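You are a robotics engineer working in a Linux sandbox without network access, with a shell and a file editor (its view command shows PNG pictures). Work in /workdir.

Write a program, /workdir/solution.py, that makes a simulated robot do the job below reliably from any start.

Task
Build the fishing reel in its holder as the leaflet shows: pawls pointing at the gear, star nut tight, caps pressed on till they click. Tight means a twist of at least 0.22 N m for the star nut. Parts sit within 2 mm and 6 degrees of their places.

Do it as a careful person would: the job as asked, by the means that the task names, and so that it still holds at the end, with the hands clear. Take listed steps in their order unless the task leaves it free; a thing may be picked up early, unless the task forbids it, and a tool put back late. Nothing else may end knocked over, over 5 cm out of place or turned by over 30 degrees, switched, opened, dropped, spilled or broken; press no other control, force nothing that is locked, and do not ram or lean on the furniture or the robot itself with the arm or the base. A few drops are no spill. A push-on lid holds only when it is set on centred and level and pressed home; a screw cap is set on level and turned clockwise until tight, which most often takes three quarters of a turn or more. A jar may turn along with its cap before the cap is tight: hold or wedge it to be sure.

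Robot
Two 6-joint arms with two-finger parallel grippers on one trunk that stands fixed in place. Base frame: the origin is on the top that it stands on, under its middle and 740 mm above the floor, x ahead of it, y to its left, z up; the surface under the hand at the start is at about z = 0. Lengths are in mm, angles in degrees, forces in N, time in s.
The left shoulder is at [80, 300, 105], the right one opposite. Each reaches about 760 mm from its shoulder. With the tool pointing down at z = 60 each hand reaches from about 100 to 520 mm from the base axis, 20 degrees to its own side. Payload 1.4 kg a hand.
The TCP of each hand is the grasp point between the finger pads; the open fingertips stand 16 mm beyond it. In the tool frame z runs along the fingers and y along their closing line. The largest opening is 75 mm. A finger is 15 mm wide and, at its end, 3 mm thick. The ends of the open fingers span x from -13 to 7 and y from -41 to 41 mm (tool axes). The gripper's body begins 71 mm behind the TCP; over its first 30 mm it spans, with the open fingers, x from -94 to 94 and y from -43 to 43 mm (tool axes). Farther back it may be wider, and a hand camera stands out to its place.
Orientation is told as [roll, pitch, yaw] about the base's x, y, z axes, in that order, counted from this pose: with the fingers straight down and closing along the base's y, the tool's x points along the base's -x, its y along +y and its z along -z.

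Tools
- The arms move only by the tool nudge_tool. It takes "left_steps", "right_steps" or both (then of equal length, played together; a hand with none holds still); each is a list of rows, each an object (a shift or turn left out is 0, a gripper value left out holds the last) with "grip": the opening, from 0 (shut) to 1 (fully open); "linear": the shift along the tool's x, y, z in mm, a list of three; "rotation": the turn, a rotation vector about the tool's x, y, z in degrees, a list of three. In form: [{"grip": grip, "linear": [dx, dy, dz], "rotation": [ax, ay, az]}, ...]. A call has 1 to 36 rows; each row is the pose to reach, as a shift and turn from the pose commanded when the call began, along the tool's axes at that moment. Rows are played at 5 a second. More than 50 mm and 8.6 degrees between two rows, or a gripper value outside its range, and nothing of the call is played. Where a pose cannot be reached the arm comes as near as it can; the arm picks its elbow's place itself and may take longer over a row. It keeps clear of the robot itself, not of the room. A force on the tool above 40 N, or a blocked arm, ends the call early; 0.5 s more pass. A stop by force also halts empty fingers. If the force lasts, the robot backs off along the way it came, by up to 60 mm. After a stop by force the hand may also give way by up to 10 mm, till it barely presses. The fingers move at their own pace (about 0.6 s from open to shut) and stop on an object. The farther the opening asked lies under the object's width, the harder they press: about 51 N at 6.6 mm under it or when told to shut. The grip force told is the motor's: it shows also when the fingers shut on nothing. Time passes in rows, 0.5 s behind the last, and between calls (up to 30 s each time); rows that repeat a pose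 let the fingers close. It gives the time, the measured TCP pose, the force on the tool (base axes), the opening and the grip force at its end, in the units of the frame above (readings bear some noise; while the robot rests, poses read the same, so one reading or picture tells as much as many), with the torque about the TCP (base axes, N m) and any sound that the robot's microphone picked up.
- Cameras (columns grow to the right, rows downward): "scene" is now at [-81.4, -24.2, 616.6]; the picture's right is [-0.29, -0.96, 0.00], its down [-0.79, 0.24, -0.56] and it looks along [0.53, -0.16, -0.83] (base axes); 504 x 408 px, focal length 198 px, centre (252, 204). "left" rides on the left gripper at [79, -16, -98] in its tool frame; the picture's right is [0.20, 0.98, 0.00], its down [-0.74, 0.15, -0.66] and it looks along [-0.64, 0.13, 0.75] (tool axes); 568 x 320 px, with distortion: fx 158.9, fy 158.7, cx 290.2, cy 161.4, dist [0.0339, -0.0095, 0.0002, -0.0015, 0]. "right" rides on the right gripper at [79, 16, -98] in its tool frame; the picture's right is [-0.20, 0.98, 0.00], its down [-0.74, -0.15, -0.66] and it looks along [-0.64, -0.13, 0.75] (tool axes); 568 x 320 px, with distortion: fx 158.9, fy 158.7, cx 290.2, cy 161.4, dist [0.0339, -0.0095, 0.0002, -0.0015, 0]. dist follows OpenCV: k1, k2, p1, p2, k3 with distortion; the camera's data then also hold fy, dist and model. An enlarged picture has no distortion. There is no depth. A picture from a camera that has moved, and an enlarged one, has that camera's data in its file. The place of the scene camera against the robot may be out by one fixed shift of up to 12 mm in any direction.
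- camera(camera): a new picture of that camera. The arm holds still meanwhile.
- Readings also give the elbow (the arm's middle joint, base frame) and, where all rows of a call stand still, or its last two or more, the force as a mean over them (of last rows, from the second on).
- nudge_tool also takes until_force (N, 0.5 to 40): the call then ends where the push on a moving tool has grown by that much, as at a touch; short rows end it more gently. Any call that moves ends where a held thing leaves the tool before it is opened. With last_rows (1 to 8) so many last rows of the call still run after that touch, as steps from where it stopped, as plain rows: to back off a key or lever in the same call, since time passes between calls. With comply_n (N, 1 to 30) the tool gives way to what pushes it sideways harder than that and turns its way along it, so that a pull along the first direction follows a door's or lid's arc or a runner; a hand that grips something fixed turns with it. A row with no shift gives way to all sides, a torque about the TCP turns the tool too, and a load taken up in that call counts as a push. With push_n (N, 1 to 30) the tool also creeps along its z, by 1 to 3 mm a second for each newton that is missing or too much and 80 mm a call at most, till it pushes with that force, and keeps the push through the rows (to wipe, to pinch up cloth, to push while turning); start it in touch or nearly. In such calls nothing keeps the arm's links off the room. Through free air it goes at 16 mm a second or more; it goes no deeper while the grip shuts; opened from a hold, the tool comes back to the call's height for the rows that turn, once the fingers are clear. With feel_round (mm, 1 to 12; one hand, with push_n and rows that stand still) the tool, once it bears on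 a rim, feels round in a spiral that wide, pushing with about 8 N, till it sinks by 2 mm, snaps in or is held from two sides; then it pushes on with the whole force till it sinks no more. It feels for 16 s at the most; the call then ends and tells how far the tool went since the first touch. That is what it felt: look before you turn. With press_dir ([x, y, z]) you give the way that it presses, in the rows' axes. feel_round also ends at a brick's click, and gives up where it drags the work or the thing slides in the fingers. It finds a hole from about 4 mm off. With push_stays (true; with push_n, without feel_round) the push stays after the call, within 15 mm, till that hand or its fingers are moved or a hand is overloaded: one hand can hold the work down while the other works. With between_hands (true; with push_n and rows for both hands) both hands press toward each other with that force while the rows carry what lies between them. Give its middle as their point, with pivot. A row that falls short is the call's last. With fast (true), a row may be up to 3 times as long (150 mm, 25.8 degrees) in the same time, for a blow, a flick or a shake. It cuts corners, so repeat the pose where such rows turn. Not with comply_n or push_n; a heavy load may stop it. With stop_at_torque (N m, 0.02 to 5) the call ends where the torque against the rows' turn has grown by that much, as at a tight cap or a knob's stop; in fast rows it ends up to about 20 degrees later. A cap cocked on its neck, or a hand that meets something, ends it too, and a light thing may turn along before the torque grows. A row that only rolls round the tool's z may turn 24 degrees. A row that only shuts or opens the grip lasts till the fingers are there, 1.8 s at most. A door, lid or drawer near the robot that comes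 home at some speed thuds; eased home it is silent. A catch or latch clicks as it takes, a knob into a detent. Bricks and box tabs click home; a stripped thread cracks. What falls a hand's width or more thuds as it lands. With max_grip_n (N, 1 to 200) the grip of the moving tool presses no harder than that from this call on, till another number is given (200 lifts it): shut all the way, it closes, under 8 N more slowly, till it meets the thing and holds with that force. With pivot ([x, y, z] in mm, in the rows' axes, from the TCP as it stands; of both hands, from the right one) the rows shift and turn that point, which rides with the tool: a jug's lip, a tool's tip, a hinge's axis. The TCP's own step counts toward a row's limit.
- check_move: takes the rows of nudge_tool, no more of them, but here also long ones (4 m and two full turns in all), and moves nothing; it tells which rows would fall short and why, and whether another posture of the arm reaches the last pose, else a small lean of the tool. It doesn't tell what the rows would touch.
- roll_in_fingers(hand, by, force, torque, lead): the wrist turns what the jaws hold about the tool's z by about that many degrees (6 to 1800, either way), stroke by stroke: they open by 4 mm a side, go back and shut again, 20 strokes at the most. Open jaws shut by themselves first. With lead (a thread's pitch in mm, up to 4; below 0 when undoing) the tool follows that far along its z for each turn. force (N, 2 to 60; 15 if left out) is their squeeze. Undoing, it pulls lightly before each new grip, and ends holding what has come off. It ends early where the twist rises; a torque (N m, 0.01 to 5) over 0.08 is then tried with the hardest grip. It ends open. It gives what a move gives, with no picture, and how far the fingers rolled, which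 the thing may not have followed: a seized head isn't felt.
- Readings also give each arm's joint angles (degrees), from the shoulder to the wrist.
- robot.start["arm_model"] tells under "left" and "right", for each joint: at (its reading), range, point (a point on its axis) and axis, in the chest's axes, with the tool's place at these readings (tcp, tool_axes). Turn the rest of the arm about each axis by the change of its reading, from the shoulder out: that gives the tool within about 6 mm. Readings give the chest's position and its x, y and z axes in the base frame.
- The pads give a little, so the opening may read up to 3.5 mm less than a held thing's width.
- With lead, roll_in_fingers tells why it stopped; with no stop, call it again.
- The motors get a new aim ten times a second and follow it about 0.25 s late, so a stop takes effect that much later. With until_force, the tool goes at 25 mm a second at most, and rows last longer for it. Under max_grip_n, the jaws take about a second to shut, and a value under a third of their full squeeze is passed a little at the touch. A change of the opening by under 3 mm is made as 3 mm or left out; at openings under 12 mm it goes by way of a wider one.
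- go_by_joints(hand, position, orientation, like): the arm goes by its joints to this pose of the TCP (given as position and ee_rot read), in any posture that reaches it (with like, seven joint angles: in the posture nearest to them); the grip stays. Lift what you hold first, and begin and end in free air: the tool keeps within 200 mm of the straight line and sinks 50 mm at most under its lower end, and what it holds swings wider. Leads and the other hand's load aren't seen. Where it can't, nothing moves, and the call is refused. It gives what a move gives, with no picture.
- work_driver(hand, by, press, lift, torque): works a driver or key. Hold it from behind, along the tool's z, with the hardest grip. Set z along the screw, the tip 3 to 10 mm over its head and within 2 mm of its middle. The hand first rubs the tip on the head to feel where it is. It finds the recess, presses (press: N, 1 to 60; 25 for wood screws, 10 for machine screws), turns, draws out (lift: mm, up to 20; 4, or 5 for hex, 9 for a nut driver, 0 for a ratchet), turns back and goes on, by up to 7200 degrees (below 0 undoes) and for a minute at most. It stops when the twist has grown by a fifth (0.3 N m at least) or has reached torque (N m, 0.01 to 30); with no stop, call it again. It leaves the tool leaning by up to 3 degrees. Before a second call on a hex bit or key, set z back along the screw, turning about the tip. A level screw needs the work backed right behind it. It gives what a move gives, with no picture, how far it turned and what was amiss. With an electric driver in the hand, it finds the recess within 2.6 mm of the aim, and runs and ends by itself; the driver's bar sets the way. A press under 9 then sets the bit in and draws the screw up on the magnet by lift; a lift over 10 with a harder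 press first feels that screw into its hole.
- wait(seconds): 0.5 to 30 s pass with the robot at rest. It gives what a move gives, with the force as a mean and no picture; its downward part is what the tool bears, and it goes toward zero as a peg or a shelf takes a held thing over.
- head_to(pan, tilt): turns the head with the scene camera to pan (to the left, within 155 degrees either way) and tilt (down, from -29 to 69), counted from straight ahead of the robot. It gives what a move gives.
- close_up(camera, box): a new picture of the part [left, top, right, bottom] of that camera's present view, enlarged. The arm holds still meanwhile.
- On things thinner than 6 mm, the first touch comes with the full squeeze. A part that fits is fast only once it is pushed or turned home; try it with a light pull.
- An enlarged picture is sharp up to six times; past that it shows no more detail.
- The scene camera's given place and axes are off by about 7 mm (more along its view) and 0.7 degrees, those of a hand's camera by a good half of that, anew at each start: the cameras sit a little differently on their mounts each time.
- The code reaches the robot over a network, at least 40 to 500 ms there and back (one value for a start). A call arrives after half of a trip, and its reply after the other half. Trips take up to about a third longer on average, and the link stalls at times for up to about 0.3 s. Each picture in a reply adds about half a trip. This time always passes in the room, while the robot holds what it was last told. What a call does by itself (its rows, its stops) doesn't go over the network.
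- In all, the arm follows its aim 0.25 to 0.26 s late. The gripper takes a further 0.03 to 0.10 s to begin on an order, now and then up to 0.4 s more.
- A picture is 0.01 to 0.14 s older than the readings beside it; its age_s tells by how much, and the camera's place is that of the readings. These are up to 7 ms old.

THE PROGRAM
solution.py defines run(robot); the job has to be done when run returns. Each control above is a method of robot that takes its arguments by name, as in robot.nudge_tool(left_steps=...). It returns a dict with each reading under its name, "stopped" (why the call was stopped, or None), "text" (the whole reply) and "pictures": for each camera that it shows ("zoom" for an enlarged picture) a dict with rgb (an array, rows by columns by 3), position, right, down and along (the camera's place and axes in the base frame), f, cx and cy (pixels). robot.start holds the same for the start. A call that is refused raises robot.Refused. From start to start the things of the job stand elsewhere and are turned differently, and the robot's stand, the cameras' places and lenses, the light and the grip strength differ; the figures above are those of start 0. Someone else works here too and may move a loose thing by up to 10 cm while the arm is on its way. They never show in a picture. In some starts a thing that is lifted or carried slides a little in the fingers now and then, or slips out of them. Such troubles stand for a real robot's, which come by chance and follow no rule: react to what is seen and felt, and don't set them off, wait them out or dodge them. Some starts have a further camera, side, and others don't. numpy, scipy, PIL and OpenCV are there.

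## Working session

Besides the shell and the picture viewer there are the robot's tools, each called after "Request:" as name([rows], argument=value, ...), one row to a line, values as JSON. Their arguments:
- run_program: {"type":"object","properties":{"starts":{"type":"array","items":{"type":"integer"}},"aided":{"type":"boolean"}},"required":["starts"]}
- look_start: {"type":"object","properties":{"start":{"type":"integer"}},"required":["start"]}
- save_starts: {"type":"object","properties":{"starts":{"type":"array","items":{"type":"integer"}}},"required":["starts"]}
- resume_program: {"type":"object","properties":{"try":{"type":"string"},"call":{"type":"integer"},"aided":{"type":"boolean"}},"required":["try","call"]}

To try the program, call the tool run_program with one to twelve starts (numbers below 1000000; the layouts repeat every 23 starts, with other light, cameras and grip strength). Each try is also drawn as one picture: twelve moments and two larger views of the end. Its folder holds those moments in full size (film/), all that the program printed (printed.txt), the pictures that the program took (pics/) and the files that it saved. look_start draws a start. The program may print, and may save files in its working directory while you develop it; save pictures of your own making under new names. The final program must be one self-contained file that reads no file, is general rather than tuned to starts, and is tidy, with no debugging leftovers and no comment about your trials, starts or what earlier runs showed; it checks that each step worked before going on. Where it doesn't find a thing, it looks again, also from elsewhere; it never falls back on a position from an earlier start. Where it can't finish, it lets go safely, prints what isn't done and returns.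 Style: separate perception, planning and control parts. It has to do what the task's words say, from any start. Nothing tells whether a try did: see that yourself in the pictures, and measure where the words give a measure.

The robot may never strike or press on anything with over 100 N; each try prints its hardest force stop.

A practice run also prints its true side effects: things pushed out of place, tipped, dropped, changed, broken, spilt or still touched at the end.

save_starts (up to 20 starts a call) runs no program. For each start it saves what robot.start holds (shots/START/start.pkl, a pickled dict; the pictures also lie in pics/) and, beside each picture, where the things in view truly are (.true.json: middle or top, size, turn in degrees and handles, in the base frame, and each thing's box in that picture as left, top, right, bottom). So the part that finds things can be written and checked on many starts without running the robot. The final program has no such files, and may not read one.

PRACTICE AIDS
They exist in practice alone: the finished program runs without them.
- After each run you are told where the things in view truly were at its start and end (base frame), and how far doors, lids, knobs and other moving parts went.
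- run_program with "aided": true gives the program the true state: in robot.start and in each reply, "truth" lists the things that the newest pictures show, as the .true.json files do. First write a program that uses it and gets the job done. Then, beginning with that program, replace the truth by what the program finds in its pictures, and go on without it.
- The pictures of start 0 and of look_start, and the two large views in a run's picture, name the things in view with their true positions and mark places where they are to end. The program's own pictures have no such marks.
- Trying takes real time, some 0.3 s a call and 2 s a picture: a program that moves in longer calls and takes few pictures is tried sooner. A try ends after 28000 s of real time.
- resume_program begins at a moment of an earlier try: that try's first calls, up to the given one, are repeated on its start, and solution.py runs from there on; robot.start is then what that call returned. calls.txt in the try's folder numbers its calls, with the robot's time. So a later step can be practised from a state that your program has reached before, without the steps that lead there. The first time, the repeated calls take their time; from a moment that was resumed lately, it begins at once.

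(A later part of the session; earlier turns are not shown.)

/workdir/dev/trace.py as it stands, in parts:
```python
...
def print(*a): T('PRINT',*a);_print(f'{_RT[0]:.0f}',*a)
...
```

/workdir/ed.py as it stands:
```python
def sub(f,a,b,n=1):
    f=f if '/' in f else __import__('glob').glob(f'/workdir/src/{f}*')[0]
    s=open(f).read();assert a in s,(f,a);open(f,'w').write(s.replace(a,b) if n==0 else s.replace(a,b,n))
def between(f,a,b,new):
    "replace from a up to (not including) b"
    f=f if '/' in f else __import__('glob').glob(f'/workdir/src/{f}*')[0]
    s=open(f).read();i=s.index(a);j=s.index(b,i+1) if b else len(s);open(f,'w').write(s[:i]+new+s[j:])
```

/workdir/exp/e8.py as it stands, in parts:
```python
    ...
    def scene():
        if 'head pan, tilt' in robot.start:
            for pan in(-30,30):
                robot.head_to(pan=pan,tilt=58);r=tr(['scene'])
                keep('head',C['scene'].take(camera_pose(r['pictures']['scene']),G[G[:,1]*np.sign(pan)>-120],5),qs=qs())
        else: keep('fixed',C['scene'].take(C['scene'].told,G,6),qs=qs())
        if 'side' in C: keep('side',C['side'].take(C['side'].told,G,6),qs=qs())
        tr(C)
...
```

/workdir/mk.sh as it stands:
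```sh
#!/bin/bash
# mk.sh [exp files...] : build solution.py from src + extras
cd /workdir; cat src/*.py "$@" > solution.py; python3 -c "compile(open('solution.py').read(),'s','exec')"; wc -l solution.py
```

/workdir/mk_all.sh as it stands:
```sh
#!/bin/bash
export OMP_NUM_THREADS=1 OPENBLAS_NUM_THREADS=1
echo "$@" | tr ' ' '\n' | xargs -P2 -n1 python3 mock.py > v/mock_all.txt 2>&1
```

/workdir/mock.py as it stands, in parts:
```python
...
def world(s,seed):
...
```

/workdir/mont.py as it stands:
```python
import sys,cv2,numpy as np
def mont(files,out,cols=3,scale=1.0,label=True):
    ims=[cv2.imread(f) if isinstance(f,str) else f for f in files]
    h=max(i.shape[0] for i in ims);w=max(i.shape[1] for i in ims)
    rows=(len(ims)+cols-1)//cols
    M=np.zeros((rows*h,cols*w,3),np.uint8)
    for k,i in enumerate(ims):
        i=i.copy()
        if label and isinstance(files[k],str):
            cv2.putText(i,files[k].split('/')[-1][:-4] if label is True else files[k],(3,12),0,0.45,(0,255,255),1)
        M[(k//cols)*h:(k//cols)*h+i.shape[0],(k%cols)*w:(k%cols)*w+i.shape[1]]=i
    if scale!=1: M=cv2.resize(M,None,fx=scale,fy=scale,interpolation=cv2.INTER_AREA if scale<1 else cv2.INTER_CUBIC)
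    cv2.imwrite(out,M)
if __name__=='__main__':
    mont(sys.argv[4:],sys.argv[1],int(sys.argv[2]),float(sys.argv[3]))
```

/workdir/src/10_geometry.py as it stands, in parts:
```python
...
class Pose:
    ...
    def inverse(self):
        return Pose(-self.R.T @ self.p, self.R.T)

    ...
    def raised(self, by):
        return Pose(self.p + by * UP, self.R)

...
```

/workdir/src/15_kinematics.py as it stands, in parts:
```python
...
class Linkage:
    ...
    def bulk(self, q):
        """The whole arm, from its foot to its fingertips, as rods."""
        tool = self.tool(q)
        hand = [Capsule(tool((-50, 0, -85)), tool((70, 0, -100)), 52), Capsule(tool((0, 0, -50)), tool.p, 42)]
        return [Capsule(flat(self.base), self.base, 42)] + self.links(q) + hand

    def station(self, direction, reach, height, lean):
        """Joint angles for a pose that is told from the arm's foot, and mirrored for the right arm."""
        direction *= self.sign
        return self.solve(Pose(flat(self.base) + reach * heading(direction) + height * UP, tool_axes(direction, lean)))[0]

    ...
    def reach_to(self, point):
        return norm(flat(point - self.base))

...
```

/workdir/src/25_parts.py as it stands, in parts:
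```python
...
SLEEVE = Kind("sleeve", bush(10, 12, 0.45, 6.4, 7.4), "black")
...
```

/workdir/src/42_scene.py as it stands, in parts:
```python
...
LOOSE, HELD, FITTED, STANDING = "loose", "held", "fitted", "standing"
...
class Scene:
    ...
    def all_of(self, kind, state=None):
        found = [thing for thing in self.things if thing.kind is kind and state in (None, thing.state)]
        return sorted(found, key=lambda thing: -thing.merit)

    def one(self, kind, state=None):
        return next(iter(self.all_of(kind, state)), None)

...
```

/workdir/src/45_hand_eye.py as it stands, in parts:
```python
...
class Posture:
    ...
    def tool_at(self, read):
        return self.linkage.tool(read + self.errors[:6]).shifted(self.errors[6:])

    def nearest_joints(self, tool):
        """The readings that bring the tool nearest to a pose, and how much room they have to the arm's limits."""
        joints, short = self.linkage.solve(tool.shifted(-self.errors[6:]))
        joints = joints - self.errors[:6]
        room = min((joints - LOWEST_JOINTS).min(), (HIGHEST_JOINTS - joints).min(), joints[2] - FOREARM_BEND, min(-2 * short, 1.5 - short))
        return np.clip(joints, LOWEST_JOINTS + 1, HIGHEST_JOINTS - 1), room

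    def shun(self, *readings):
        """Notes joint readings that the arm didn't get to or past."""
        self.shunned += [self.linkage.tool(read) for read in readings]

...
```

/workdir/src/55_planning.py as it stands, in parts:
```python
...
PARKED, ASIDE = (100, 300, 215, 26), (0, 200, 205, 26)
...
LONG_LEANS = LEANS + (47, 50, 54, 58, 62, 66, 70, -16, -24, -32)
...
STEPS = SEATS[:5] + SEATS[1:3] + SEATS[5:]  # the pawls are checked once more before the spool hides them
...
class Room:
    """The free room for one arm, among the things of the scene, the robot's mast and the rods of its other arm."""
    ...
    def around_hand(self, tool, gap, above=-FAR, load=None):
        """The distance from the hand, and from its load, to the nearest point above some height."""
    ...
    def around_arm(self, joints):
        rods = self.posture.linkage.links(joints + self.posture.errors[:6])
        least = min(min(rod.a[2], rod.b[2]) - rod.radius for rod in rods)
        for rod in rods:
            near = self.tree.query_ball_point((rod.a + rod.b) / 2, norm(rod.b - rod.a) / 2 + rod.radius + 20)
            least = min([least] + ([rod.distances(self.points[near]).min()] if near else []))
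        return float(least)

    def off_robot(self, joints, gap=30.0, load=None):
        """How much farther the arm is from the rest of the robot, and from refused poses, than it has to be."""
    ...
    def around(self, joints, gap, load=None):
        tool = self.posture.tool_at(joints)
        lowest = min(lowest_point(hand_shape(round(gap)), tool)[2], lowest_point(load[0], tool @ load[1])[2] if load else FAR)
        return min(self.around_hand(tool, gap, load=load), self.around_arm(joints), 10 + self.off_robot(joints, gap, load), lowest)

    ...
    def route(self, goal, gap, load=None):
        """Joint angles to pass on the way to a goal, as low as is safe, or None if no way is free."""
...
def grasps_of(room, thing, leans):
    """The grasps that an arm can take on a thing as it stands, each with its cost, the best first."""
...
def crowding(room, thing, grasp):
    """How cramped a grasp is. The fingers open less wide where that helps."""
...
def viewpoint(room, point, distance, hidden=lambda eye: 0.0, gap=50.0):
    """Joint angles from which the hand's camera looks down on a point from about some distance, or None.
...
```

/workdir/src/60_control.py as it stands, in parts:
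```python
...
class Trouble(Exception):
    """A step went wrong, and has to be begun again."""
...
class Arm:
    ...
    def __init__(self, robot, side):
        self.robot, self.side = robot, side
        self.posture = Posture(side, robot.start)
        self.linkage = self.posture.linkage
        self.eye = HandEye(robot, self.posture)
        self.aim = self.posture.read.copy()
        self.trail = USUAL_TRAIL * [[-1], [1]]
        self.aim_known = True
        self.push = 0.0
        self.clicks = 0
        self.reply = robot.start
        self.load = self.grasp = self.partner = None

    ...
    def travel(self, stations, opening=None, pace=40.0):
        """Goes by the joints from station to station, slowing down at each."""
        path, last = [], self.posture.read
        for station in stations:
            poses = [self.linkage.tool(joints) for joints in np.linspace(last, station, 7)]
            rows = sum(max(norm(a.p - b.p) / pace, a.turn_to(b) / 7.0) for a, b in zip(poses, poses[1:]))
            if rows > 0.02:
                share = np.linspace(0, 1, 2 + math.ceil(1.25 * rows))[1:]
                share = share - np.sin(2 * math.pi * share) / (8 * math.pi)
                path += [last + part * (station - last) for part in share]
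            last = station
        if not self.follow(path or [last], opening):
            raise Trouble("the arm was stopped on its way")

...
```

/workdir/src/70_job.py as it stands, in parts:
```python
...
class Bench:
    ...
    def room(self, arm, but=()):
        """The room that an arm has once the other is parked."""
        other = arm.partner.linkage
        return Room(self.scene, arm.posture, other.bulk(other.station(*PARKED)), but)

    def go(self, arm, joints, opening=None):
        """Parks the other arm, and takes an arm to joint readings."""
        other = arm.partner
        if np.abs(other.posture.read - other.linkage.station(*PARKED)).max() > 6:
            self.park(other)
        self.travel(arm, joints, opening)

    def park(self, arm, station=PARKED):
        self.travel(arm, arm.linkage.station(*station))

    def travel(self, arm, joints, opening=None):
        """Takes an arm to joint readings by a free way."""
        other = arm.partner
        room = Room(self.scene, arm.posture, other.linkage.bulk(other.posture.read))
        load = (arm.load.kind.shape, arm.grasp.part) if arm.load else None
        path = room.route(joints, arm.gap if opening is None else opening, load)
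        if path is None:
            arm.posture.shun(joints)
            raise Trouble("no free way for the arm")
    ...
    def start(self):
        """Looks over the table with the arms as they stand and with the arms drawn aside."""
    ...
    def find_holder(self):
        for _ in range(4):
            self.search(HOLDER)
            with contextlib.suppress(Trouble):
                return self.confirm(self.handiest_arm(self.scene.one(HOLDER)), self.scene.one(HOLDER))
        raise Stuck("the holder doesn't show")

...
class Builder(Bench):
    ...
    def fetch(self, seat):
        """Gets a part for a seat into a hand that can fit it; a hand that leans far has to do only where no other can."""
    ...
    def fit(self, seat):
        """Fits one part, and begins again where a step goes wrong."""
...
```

```bash
cd /workdir && cat > t94.py <<'E'
import sys;sys.argv=['x']
from mock import *
s=13;b=world(s,0);ST.update(b=b,t=0,picks=0,sd=[],hi=[],turn=0,sw=0,grips=0)
b.find_holder()
for seat in STEPS:
    if seat.kind is SLEEVE: break
    b.fit(seat)
print([(t.kind.name,t.pose.p.round()) for t in b.scene.all_of(SLEEVE)])
try: b.fetch(seat)
except Exception: print(traceback.format_exc()[-900:])
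t=b.scene.one(SLEEVE)
for a in b.arms:
    room=b.room(a);a.posture.shunned.clear()
    print(a.side,a.linkage.reach_to(t.pose.p),a.posture.read.round())
    v=viewpoint(room,t.middle,75);print('view',v, v is not None and room.route(v,50) is not None)
    for c,g in grasps_of(room,t,LONG_LEANS)[:6]:
        tool=t.pose@g.part.inverse();q=a.posture.nearest_joints(tool.raised(22))[0]
        print(round(c,1),g.way,g.lean,crowding(room,t,g),q.round(),room.off_robot(q),room.around(q,32),room.route(q,32) is not None)
print('\n'.join(LOG[-5:]))
E
python3 t94.py; cat src/15_kinematics.py | sed -n 1,89p
```

```text
[('sleeve', array([   7., -219.,    0.]))]
,'r',int(arm.linkage.reach_to(t.pose.p)),'lean',g.lean);ST['picks']+=1;ST['lean']=g.lean;return op(s,arm,t,g)
                                                                                                                                                                                 ~~^^^^^^^^^^^
  File "/workdir/src/70_job.py", line 185, in pick
    self.go(arm, arm.posture.nearest_joints(target.raised(above))[0], grasp.opening)
    ~~~~~~~^^^^^^^^^^^^^^^^^^^^^^^^^^^^^^^^^^^^^^^^^^^^^^^^^^^^^^^^^^^^^^^^^^^^^^^^^
  File "/workdir/src/70_job.py", line 41, in go
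    self.park(other)
    ~~~~~~~~~^^^^^^^
  File "/workdir/src/70_job.py", line 45, in park
    self.travel(arm, arm.linkage.station(*station))
    ~~~~~~~~~~~^^^^^^^^^^^^^^^^^^^^^^^^^^^^^^^^^^^^
  File "/workdir/src/70_job.py", line 55, in travel
    raise Trouble("no free way for the arm")
lab.Trouble: no free way for the arm

left 522.0948948118453 [-99.  40.  52.  70.   9. -27.]
view [-99.5   39.94  52.28  70.08   9.46 -27.25] True
6.5 255 50 inf [-93.  26. 105.  -1.  -9.   8.] 10.970572425416677 7.269460568465566 False
6.6 240 62 inf [-88.  26. 114. -18. -28.  17.] 22.63703434126691 -10.732017109555464 True
6.9 270 44 0.0 [-97.  28.  98.  10.   5.  -5.] 5.475657850979715 7.632149744558354 True
7.1 240 66 inf [-87.  27. 118. -26. -30.  15.] 24.343853473356944 -20.09465594348689 True
7.1 255 47 0.9494698593667976 [-94.  27. 101.   5.  -8.   8.] 5.614575216751319 7.576623926849917 False
7.1 240 58 inf [-88.  26. 110. -10. -26.  18.] 15.79770128424775 -1.2099111784772418 False
right 96.16709307460602 [-100.   -5.   90.   69.    0.   -0.]
view None False
6.7 75 -16 0.0 [100. -13. 141.  67.   7.  24.] 3.9696704127353186 9.270606548557266 True
6.7 60 -32 0.0 [ 86.   2. 138.  70.  13.  23.] 9.89182477023914 9.127394242310912 True
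7.2 75 -24 0.0 [ 97.  -4. 138.  69.   9.  20.] 6.877501520044291 9.048105727725387 True
7.3 60 -24 0.0 [ 89.  -7. 141.  68.  11.  27.] 1.5268352474451987 9.12016341856764 True
7.6 75 -32 0.0 [ 95.   5. 135.  71.  10.  17.] 8.048167635581464 9.059441639664655 True
8.5 75 -8 0.0 [103. -22. 144.  65.   4.  28.] -5.431263776671138 4.568736223328862 True
 pick l spool [235. 270.] r 177 lean 10
 pick l bearing [290. 420.] r 259 lean 10
 pick l cork washer [310. -50.] r 429 lean 10
 pick l pressure plate [293.  50.] r 341 lean 10
 pick r sleeve [   7. -219.] r 96 lean -16

# ======================================================================================================
# Geometry: the arm's kinematics
# ======================================================================================================

SIDES = ("left", "right")
SHOULDER_OUT, UPPER_ARM, FOREARM, FOREARM_BEND, WRIST_LINK = 20.0, 264.0, 252.24, 13.76, 74.0
WRIST_TO_TCP = np.array([44.0, 0.0, 166.4])
LOWEST_JOINTS = np.array([-148.0, -88.0, 2.0, -88.0, -88.0, -118.0])
HIGHEST_JOINTS = np.array([148.0, 118.0, 175.0, 88.0, 88.0, 118.0])


def tool_axes(direction, lean=0.0, roll=0.0):
    """Fingers down with the camera looking along a compass direction, then leant that way, then rolled."""
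    return rot_z(direction) @ rot_y(-lean) @ rot_z(roll) @ TOOL_DOWN


class Linkage:
    """One arm. Its joints: turn, shoulder, elbow, wrist pitch, wrist swing, wrist roll."""

    def __init__(self, side):
        self.side = side
        self.sign = 1 if side == "left" else -1
        self.base = np.array([60.0, 300.0 * self.sign, 105.0])

    def chain(self, q):
        """The shoulder, elbow, pitch and wrist points, and the tool's pose."""
        turn = rot_z(q[0])
        shoulder = self.base + SHOULDER_OUT * turn[:, 0]
        elbow = shoulder + UPPER_ARM * turn @ rot_y(q[1])[:, 2]
        pitch = elbow + FOREARM * turn @ rot_y(q[1] + q[2] - FOREARM_BEND)[:, 2]
        link = turn @ rot_y(q[1] + q[2] + q[3])
        wrist = pitch + WRIST_LINK * link[:, 2]
        axes = link @ rot_x(-q[4]) @ rot_z(q[5])
        return shoulder, elbow, pitch, wrist, Pose(wrist + axes @ WRIST_TO_TCP, axes)

    def links(self, q):
        """The arm from the shoulder to the back of the hand, as rods."""
        shoulder, elbow, pitch, wrist, tool = self.chain(q)
        bend = elbow + 60 * rot_z(q[0]) @ rot_y(q[1] + q[2] - 90)[:, 2]
        return [Capsule(shoulder, elbow, 44), Capsule(elbow, bend, 50), Capsule(bend, pitch, 38),
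                Capsule(pitch, wrist, 44), Capsule(wrist, wrist + 40 * tool.axis, 46)]

    def bulk(self, q):
        """The whole arm, from its foot to its fingertips, as rods."""
        tool = self.tool(q)
        hand = [Capsule(tool((-50, 0, -85)), tool((70, 0, -100)), 52), Capsule(tool((0, 0, -50)), tool.p, 42)]
        return [Capsule(flat(self.base), self.base, 42)] + self.links(q) + hand

    def station(self, direction, reach, height, lean):
        """Joint angles for a pose that is told from the arm's foot, and mirrored for the right arm."""
        direction *= self.sign
        return self.solve(Pose(flat(self.base) + reach * heading(direction) + height * UP, tool_axes(direction, lean)))[0]

    def tool(self, q):
        return self.chain(q)[4]

    def solve(self, pose):
        """Joint angles for a pose, and by how much the arm is too short for it."""
        wrist = pose.p - pose.R @ WRIST_TO_TCP - self.base
        turn = bearing_of(wrist)
        axes = rot_z(-turn) @ pose.R
        swing = math.degrees(math.asin(np.clip(axes[1, 2], -1, 1)))
        slope = math.degrees(math.atan2(axes[0, 2], axes[2, 2])) % 360
        link = rot_y(slope)
        roll = bearing_of(rot_x(swing) @ link.T @ axes[:, 0])
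        out = math.hypot(wrist[0], wrist[1]) - SHOULDER_OUT - WRIST_LINK * link[0, 2]
        up = wrist[2] - WRIST_LINK * link[2, 2]
        span = math.hypot(out, up)
        bend = math.acos(np.clip((span ** 2 - UPPER_ARM ** 2 - FOREARM ** 2) / (2 * UPPER_ARM * FOREARM), -1, 1))
        shoulder = math.degrees(math.atan2(out, up)
                                - math.atan2(FOREARM * math.sin(bend), UPPER_ARM + FOREARM * math.cos(bend)))
        elbow = math.degrees(bend) + FOREARM_BEND
        return np.array([turn, shoulder, elbow, slope - shoulder - elbow, swing, roll]), span - UPPER_ARM - FOREARM

    def twist(self, q, point):
        """The shift (mm) of a point on the tool, and the tool's turn, for a degree of each joint."""
        shoulder, elbow, pitch, wrist, tool = self.chain(q)
        across = heading(q[0] + 90)
        swing = -rot_z(q[0]) @ rot_y(q[1] + q[2] + q[3])[:, 0]
        axes = np.array([UP, across, across, across, swing, tool.axis])
        points = np.array([self.base, shoulder, elbow, pitch, wrist, wrist])
        return np.vstack([np.radians(np.cross(axes, point - points).T), axes.T])

    def reach_to(self, point):
        return norm(flat(point - self.base))

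    def direction_to(self, point):
        return bearing_of(point - self.base)
```

```bash
cd /workdir && cat >> t94.py <<'E'
a=b.arms[0];o=a.partner;room=Room(b.scene,a.posture,o.linkage.bulk(o.posture.read));goal=a.linkage.station(*PARKED)
print('route',room.route(goal,50), room.around(a.posture.read,50),room.around(goal,50))
def det(q):
    tool=a.posture.tool_at(q);return q.round(),tool.p.round(),round(room.around_hand(tool,50)),round(room.around_arm(q)),round(10+room.off_robot(q,50))
q0=a.posture.read
for q1 in (a.linkage.station(q0[0],175,205,26),q0*[.6,1,1,1,1,1]):
  for q in np.linspace(q0,q1,6): print(*det(q))
for q in np.linspace(q1,goal,8): print(*det(q))
for q in np.linspace(a.linkage.station(q0[0],175,205,26),a.linkage.station(100,175,205,26),10): print(*det(q))
print([(t.kind.name,t.pose.p.round()) for t in b.scene.things if t.state==STANDING])
E
python3 t94.py | tail -34
```

```text
 pick l pressure plate [293.  50.] r 341 lean 10
 pick r sleeve [   7. -219.] r 96 lean -16
route None 28.570695575399654 61.0
[-99.  40.  52.  70.   9. -27.] [ -11. -168.  116.] 79 61 29
[-99.  26.  64.  71.   8. -22.] [  -4. -115.  165.] 88 61 -18
[-99.  11.  75.  73.   6. -16.] [  5. -56. 199.] 59 61 1
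[-99.  -3.  87.  74.   4. -11.] [ 14.   7. 217.] 260 61 3
[-99. -17.  98.  75.   2.  -5.] [ 23.  70. 219.] 258 61 20
[-99. -31. 109.  76.   0.  -0.] [ 31. 127. 205.] 241 61 48
[-99.  40.  52.  70.   9. -27.] [ -11. -168.  116.] 79 61 29
[-92.  40.  52.  70.   9. -27.] [  55. -173.  116.] 164 61 -5
[-84.  40.  52.  70.   9. -27.] [ 120. -169.  116.] 164 61 22
[-76.  40.  52.  70.   9. -27.] [ 185. -156.  116.] 164 61 86
[-68.  40.  52.  70.   9. -27.] [ 247. -134.  116.] 164 61 142
[-60.  40.  52.  70.   9. -27.] [ 305. -104.  116.] 76 61 169
[-60.  40.  52.  70.   9. -27.] [ 305. -104.  116.] 76 61 169
[-37.  33.  58.  70.   8. -23.] [425.  34. 139.] 187 61 163
[-14.  27.  63.  70.   7. -19.] [477. 201. 159.] 89 61 158
[  9.  21.  68.  70.   5. -16.] [459. 365. 177.] 222 61 150
[ 32.  14.  74.  70.   4. -12.] [381. 501. 191.] 234 61 140
[54.  8. 79. 70.  3. -8.] [264. 588. 202.] 243 61 130
[77.  1. 85. 69.  1. -4.] [131. 619. 210.] 249 61 119
[100.  -5.  90.  69.  -0.   0.] [  8. 595. 215.] 251 61 108
[-99. -31. 109.  76.   0.  -0.] [ 31. 127. 205.] 241 61 48
[-77. -31. 109.  76.   0.  -0.] [ 98. 129. 205.] 241 61 48
[-55. -31. 109.  76.  -0.  -0.] [160. 156. 205.] 241 61 48
[-33. -31. 109.  76.  -0.  -0.] [207. 205. 205.] 241 61 48
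[-11. -31. 109.  76.  -0.   0.] [232. 267. 205.] 241 61 48
[ 11. -31. 109.  76.  -0.   0.] [232. 334. 205.] 241 61 48
[ 34. -31. 109.  76.  -0.   0.] [206. 397. 205.] 241 61 48
[ 56. -31. 109.  76.  -0.   0.] [159. 445. 205.] 241 61 48
[ 78. -31. 109.  76.  -0.   0.] [ 97. 471. 205.] 241 61 48
[100. -31. 109.  76.  -0.   0.] [ 30. 472. 205.] 241 61 48
[('leaflet', array([607., -83.,   0.])), ('holder', array([354., 170.,   0.])), ('washer rest', array([310., -50.,   0.]))]
```

```bash
cd /workdir && python3 - <<'E'
from ed import *
sub('70',"""    def park(self, arm, station=PARKED):
        self.travel(arm, arm.linkage.station(*station))
""","""    def park(self, arm, station=PARKED):
        \"\"\"Takes an arm out of the way; an empty one that finds no free way first goes back as it came.\"\"\"
        if not arm.load and self.route(arm, arm.linkage.station(*station)) is None:
            arm.travel(arm.way_back)
        self.travel(arm, arm.linkage.station(*station))

    def route(self, arm, joints, opening=None):
        room = Room(self.scene, arm.posture, arm.partner.linkage.bulk(arm.partner.posture.read))
        load = (arm.load.kind.shape, arm.grasp.part) if arm.load else None
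        return room.route(joints, arm.gap if opening is None else opening, load)
""")
sub('70',"""        other = arm.partner
        room = Room(self.scene, arm.posture, other.linkage.bulk(other.posture.read))
        load = (arm.load.kind.shape, arm.grasp.part) if arm.load else None
        path = room.route(joints, arm.gap if opening is None else opening, load)
        if path is None:
            arm.posture.shun(joints)
            raise Trouble("no free way for the arm")
        arm.travel(path, opening, 30.0 if load else 42.0)
""","""        path = self.route(arm, joints, opening)
        if path is None:
            arm.posture.shun(joints)
            raise Trouble("no free way for the arm")
        arm.travel(path, opening, 30.0 if arm.load else 42.0)
""")
sub('60',"""        path, last = [], self.posture.read
        for station in stations:""","""        path, last = [], self.posture.read
        self.way_back = [last, *stations][::-1]
        for station in stations:""")
sub('60',"""        self.aim_known = True
        self.push = 0.0
""","""        self.aim_known = True
        self.way_back = []
        self.push = 0.0
""")
E
grep -n "def load_state" -A25 lab.py; cat dev/trace.py | head -150 | cut -c1-220
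```

```text
96:def load_state(run,k):
97-    st=pickle.load(open(glob.glob(f'/workdir/runs/{run}/state{k}.pkl')[0],'rb'));b=Builder(FakeRobot());K=allkinds()
98-    for nm,p,R,state,m,u in st['things']:
99-        t=Thing(K[nm],Pose(p,R),{K[a]:v for a,v in m.items()},u);t.state=state;b.scene.things.append(t)
100-    b.scene.bare,b.scene.foreign,b.scene.searched=st['maps'];b.scene.map_clutter()
101-    for a,x in zip(b.arms,st['arms']):
102-        a.aim,a.trail,a.posture.errors,a.posture.covariance=x[:4];a.posture.read=a.aim.copy();a.eye.mount=Pose(*x[4:6])
103-    return b
# ---- dev tracing ----
import pickle,time,os,traceback
np.set_printoptions(precision=1,suppress=True,linewidth=200)
_T=open('trace.txt','w');_N=[0];_B=[None];_RT=[0]
def T(*a): _T.write(f'{_RT[0]:6.1f} '+' '.join(f'{x:.2f}' if isinstance(x,float) else str(x) for x in a)+'\n');_T.flush()
def _pack(v): return dict(png=cv2.imencode('.jpg',v.rgb[:,:,::-1],[1,96,cv2.IMWRITE_JPEG_SAMPLING_FACTOR,cv2.IMWRITE_JPEG_SAMPLING_FACTOR_444])[1],filled=cv2.imencode('.png',v.filled.astype('u1'))[1],f=v.f,centre=v.centr
def _shot(tag,view,items,**kw):
    _N[0]+=1;os.makedirs('dbg',exist_ok=True)
    e=_pack(view);e.update(tag=tag,t=_RT[0],items=[(k.name,p.p,p.R) for k,p in items],**kw);pickle.dump(e,open(f'dbg/{_N[0]:04d}.pkl','wb'));return f'#{_N[0]}'
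def _things(sc): return [(t.kind.name,t.pose.p,t.pose.R,t.state,t.merit) for t in sc.things]
def _wrap(cls,name):
    def deco(f):
        old=getattr(cls,name);setattr(cls,name,lambda *a,**k:f(old,*a,**k));return f
    return deco
@_wrap(Posture,'note')
def _(old,s,r): _RT[0]=r['t'];old(s,r)
@_wrap(Arm,'note')
def _(old,s,r):
    old(s,r);x=r['text']
    for l in x.split('\n'):
        if not(l.startswith(('left_','right_','chest','head ','t:','left joints allow','right joints allow')) or not l.strip()): T('  TEXT',l[:260])
    if r['stopped']: T('  STOPPED',r['stopped'])
@_wrap(HandEye,'follow')
def _(old,s,view,thing,others=(),*a,**k):
    t0=s.posture.tool;p0=thing.pose;L=[];g=globals();lo=g['locate']
    g['locate']=lambda *a,**k:(L.append(lo(*a,**k)),L[-1])[1]
    try: f=old(s,view,thing,others,*a,**k)
    finally: g['locate']=lo
    t1=s.posture.tool
    n=_shot('follow',view,[(thing.kind,t0.inverse()@L[0].pose)],gap=s.posture.gap,tool=(t1.p,t1.R),read=s.posture.read,side=s.posture.linkage.side,things=_things(_B[0].scene))
    T('  follow',n,thing.kind.name,'ok' if f else 'FAIL',*(['ASTRAY'] if k.get('astray') else []),L[0].score,int(L[0].count),'tool',t1.p-t0.p,rotation_vector(t1.R@t0.R.T),'thing',(thing.pose.p-p0.p)[:2],round(wrap(thing.
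_H=[None]
@_wrap(HandEye,'held')
def _(old,s,view,kind,exp,shift,*a):
    f=old(s,view,kind,exp,shift,*a)
    if shift is not SLIDING[0]: _H[0]=f;return f
    g=_H[0];w=f.score>max(g.score+.12,.3);b=f if w else g;n=_shot('held',view,[(kind,b.pose)],gap=s.posture.gap)
    T('  held',n,kind.name,b.score,'gap',s.posture.gap,'d',b.pose.p-exp.p,rotation_vector(b.pose.R@exp.R.T),'SLID from' if w else 'wide',(g if w else f).score);return f
@_wrap(HandEye,'calibrate')
def _(old,s): r=old(s);T('calib',r,s.mount.p);return r
@_wrap(HandEye,'look_round')
def _(old,s,sc,*a,**k):
    V=[];ov=s.view;s.view=lambda *a:(V.append(ov(*a)),V[-1])[1]
    try: r=old(s,sc,*a,**k)
    finally: del s.view
    t=s.posture.tool;n=V[0] and _shot('round',V[0],[(x.kind,t.inverse()@x.pose) for x in r],gap=s.posture.gap,tool=(t.p,t.R))
    T(' round',n,[f'{x.kind.name} {x.merit:.2f} {x.pose.p[:2]}' for x in r],'err',s.posture.errors);return r
@_wrap(Scene,'survey')
def _(old,s,v):
    t=time.process_time();old(s,v);n=_shot('survey',v,[],qs={a.side:a.posture.read for a in _B[0].arms});T('survey',n,time.process_time()-t,len(s.things))
@_wrap(Bench,'survey')
def _(old,s): old(s);T('scene',[f'{x.kind.name[:9]} {x.merit:.2f} {x.pose.p[:2].astype(int)}' for x in s.scene.things])
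@_wrap(Bench,'__init__')
def _(old,s,r): _B[0]=s;old(s,r)
@_wrap(Bench,'pick')
def _(old,s,arm,t,g): T('PICK',arm.side,t.kind.name,t.pose.p,'r',int(arm.linkage.reach_to(t.pose.p)),'way',int(wrap(g.way+t.pose.yaw-arm.linkage.direction_to(t.pose.p))),'lean',g.lean,'spare',g.spare);return old(s,arm,t,
@_wrap(Builder,'best_plan')
def _(old,s,t,seat,*a):
    r=old(s,t,seat,*a)
    if t in s.scene.things: T(' plan',t.kind.name,r and (r[0].side,round(float(r[1]),1),r[2].lean))
    return r
@_wrap(Bench,'set_down')
def _(old,s,arm,p,*a): T('SET_DOWN',arm.side,p.p);return old(s,arm,p,*a)
@_wrap(Arm,'slide')
def _(old,s,tool,*a,**k):
    d=tool.p-s.tool.p;r=old(s,tool,*a,**k);P=(0,0,16)
    T('   slide',d,'miss',s.tool(P)-tool(P),round(s.tool.turn_to(tool),1),'F',np.array(s.reply[s.side+'_force']),*(['load z',s.load.pose.p[2]] if s.load else ['tip z',lowest_point(hand_shape(20),s.tool)[2]]),*(['push',s.
@_wrap(Arm,'travel')
def _(old,s,st,*a,**k): T(' travel',s.side,[s.posture.tool_at(q).p.astype(int).tolist() for q in st]);return old(s,st,*a,**k)
@_wrap(HandEye,'seated')
def _(old,s,kind,place,rise,others):
    V=[];ov=s.view;s.view=lambda *a:(V.append(ov(*a)),V[-1])[1];L=[];g=globals();lo=g['refine'];g['refine']=lambda *a,**k:(L.append(lo(*a,**k)),L[-1])[1]
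    try: b=old(s,kind,place,rise,others)
    finally: del s.view;g['refine']=lo
    t=s.posture.tool;n=V[0] and _shot('measure',V[0],[(kind,t.inverse()@b.pose)],gap=s.posture.gap,tool=(t.p,t.R),things=_things(_B[0].scene));r=place.inverse()@b.pose
    T(' MEASURE',n,kind.name,b.score,int(b.count),r.p,round(r.yaw,1),round(r.tilt,1),'rival',max([f.score for f in L if abs(f.pose.p[2]-b.pose.p[2])>2 and f.count>.3*b.count]+[0.]));return b
@_wrap(Builder,'straighten')
def _(old,s,arm,seat,a): T('TURN',a);return old(s,arm,seat,a)
@_wrap(Bench,'in_the_way')
def _(old,s,arm,t): r=old(s,arm,t);T('DRAG blocker of',t.kind.name,r and r.kind.name);return r
_ps=plan_stroke
def plan_stroke(room,t,*a):
    r=_ps(room,t,*a);T('DRAG',t.kind.name,'r',int(room.posture.linkage.reach_to(t.pose.p)),r and ('lean',int(angle_between(r.tool.axis,-UP)),'q',room.posture.nearest_joints(r.poses(t)[0])[0].astype(int),'style',r.style,'
@_wrap(Builder,'press_home')
def _(old,s,*a): T('PRESS');return old(s,*a)
@_wrap(Arm,'swing')
def _(old,s,t,ab,an,*a,**k):
    r=old(s,t,ab,an,*a,**k)
    if s.load: T('  swing',an,'z',s.load.pose.p[2],'xy',(s.load.pose.p-ab)[:2],'ft',s.twist,'gap',s.gap)
    return r
@_wrap(Posture,'felt')
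def _(old,s,p,h): T('  felt',p[2]-h);old(s,p,h)
@_wrap(Arm,'close')
def _(old,s,f): old(s,f);T('  closed',s.gap,s.reply[s.side+'_finger_force'])
@_wrap(Builder,'fit')
def _(old,s,seat):
    if seat not in s.fitted: pickle.dump(_state(s),open(f'state{SEATS.index(seat)}.pkl','wb'))
    T('==== FIT',SEATS.index(seat),seat.kind.name,'call',s.robot.n,'cpu',int(time.process_time()));return old(s,seat)
def _state(s):
    return dict(things=[(t.kind.name,t.pose.p,t.pose.R,t.state,{k.name:v for k,v in t.merits.items()},t.unsure) for t in s.scene.things],maps=(s.scene.bare,s.scene.foreign,s.scene.searched),n=s.robot.n,
      arms=[(a.aim,a.trail,a.posture.errors,a.posture.covariance,a.eye.mount.p,a.eye.mount.R) for a in s.arms])
_TR={}
def _truth(tr):
    for t in (tr['things'] if isinstance(tr,dict) else tr):
        key=t['name'];v=(tuple(t.get('centre',t.get('top',()))),t.get('yaw'),*(['tilt',t['tilt']] if t.get('tilt') else []))
        if key not in _TR: _TR[key]=[];_TR.setdefault('first',T('TRUTH0',t) or 1)
        if v not in _TR[key]:
            if _RT[0]>0: T('      TRUTH',key,*v)
            _TR[key].append(v)
class _Robot:
    def __init__(s,r): s._r=r;s.n=0;s.start=r.start;s.Refused=r.Refused
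    def __getattr__(s,k):
        f=getattr(s._r,k)
        def g(**kw):
            s.n+=1;r=f(**kw)
            if r.get('truth'): _truth(r['truth'])
            return r
        return g
_print=print
def print(*a): T('PRINT',*a);_print(f'{_RT[0]:.0f}',*a)
_run=run
_RESUME=None
def _resume(robot,k,st):
    r=robot.wait(seconds=0.5);r['pictures']={n:robot.camera(camera=n)['pictures'][n] for n in('scene','left','right')}
    robot.start=r;robot.n+=st['n'];b=Builder(robot);K={k.name:k for k in globals().values() if isinstance(k,Kind)}
    for nm,p,R,state,m,u in st['things']:
        t=Thing(K[nm],Pose(p,R),{K[a]:v for a,v in m.items()},u);t.state=state;t.turned=state==LOOSE or k in(11,12) and nm=='spool';b.scene.things.append(t)
    b.fitted={seat:min(b.scene.all_of(seat.kind,FITTED),key=lambda t:norm(t.pose.p-b.seat_pose(seat).p)) for seat in SEATS[:k]}
    b.scene.bare,b.scene.foreign,b.scene.searched=st['maps'];b.scene.map_clutter()
    for a,x in zip(b.arms,st['arms']):
        a.aim,a.trail,a.posture.errors,a.posture.covariance=x[:4];a.eye.mount=Pose(*x[4:6])
    _hook(b,k,st)
def _hook(b,k,st):
    try:
        b.fitter=b.arms[1]
        for seat in STEPS[STEPS.index(SEATS[k]):]: b.fit(seat)
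    except Stuck as e: print('not done:',e)
    b.finish()
def run(robot):
    try: _resume(_Robot(robot),*_RESUME) if _RESUME else _run(_Robot(robot))
    except Exception: print(traceback.format_exc()[-900:])
    T('END cpu',time.process_time())
```

```bash
cd /workdir && python3 - <<'E'
from ed import *
between('70',"    def park(self, arm, station=PARKED):","    def start(self):",'''    def park(self, arm, station=PARKED):
        self.travel(arm, arm.linkage.station(*station), may_retreat=not arm.load)

    def travel(self, arm, joints, opening=None, may_retreat=False):
        """Takes an arm to joint readings by a free way. Where there is none, it may first go back as it came."""
        room = Room(self.scene, arm.posture, arm.partner.linkage.bulk(arm.partner.posture.read))
        load = (arm.load.kind.shape, arm.grasp.part) if arm.load else None
        path = room.route(joints, arm.gap if opening is None else opening, load)
        if path is not None:
            arm.travel(path, opening, 30.0 if load else 42.0)
        elif may_retreat:
            arm.travel(arm.way_back)
            self.travel(arm, joints, opening)
        else:
            arm.posture.shun(joints)
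            raise Trouble("no free way for the arm")

''')
E
sed -n 36,64p src/70_job.py; ./mk.sh dev/trace.py; timeout 560 ./mk_all.sh 13 13:1; cat v/mock_all.txt; grep -n -A8 "== sleeve" v/mock13.txt
```

```text
    def go(self, arm, joints, opening=None):
        """Parks the other arm, and takes an arm to joint readings."""
        other = arm.partner
        if np.abs(other.posture.read - other.linkage.station(*PARKED)).max() > 6:
            self.park(other)
        self.travel(arm, joints, opening)

    def park(self, arm, station=PARKED):
        self.travel(arm, arm.linkage.station(*station), may_retreat=not arm.load)

    def travel(self, arm, joints, opening=None, may_retreat=False):
        """Takes an arm to joint readings by a free way. Where there is none, it may first go back as it came."""
        room = Room(self.scene, arm.posture, arm.partner.linkage.bulk(arm.partner.posture.read))
        load = (arm.load.kind.shape, arm.grasp.part) if arm.load else None
        path = room.route(joints, arm.gap if opening is None else opening, load)
        if path is not None:
            arm.travel(path, opening, 30.0 if load else 42.0)
        elif may_retreat:
            arm.travel(arm.way_back)
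            self.travel(arm, joints, opening)
        else:
            arm.posture.shun(joints)
            raise Trouble("no free way for the arm")

    def start(self):
        """Looks over the table with the arms as they stand and with the arms drawn aside."""
        calibrated = [arm.eye.calibrate() for arm in self.arms]
        self.survey()
3054 solution.py
13 OK holder r [321, 554] grips 11 down sleev handl hi []  cpu 45
13:1 OK holder r [321, 554] grips 11 down sleev handl hi []  cpu 47
21:== sleeve
22- pick r sleeve [   7. -219.] r 96 lean -16
23- set_down [230.  50.] sleeve
24- pick l sleeve [230.  50.] r 302 lean 10
25-== star nut
26- pick l star nut [137. 143.] r 174 lean 10
27-== spindle cap
28- pick l spindle cap [ 146. -198.] r 504 lean 17
29-== handle
```

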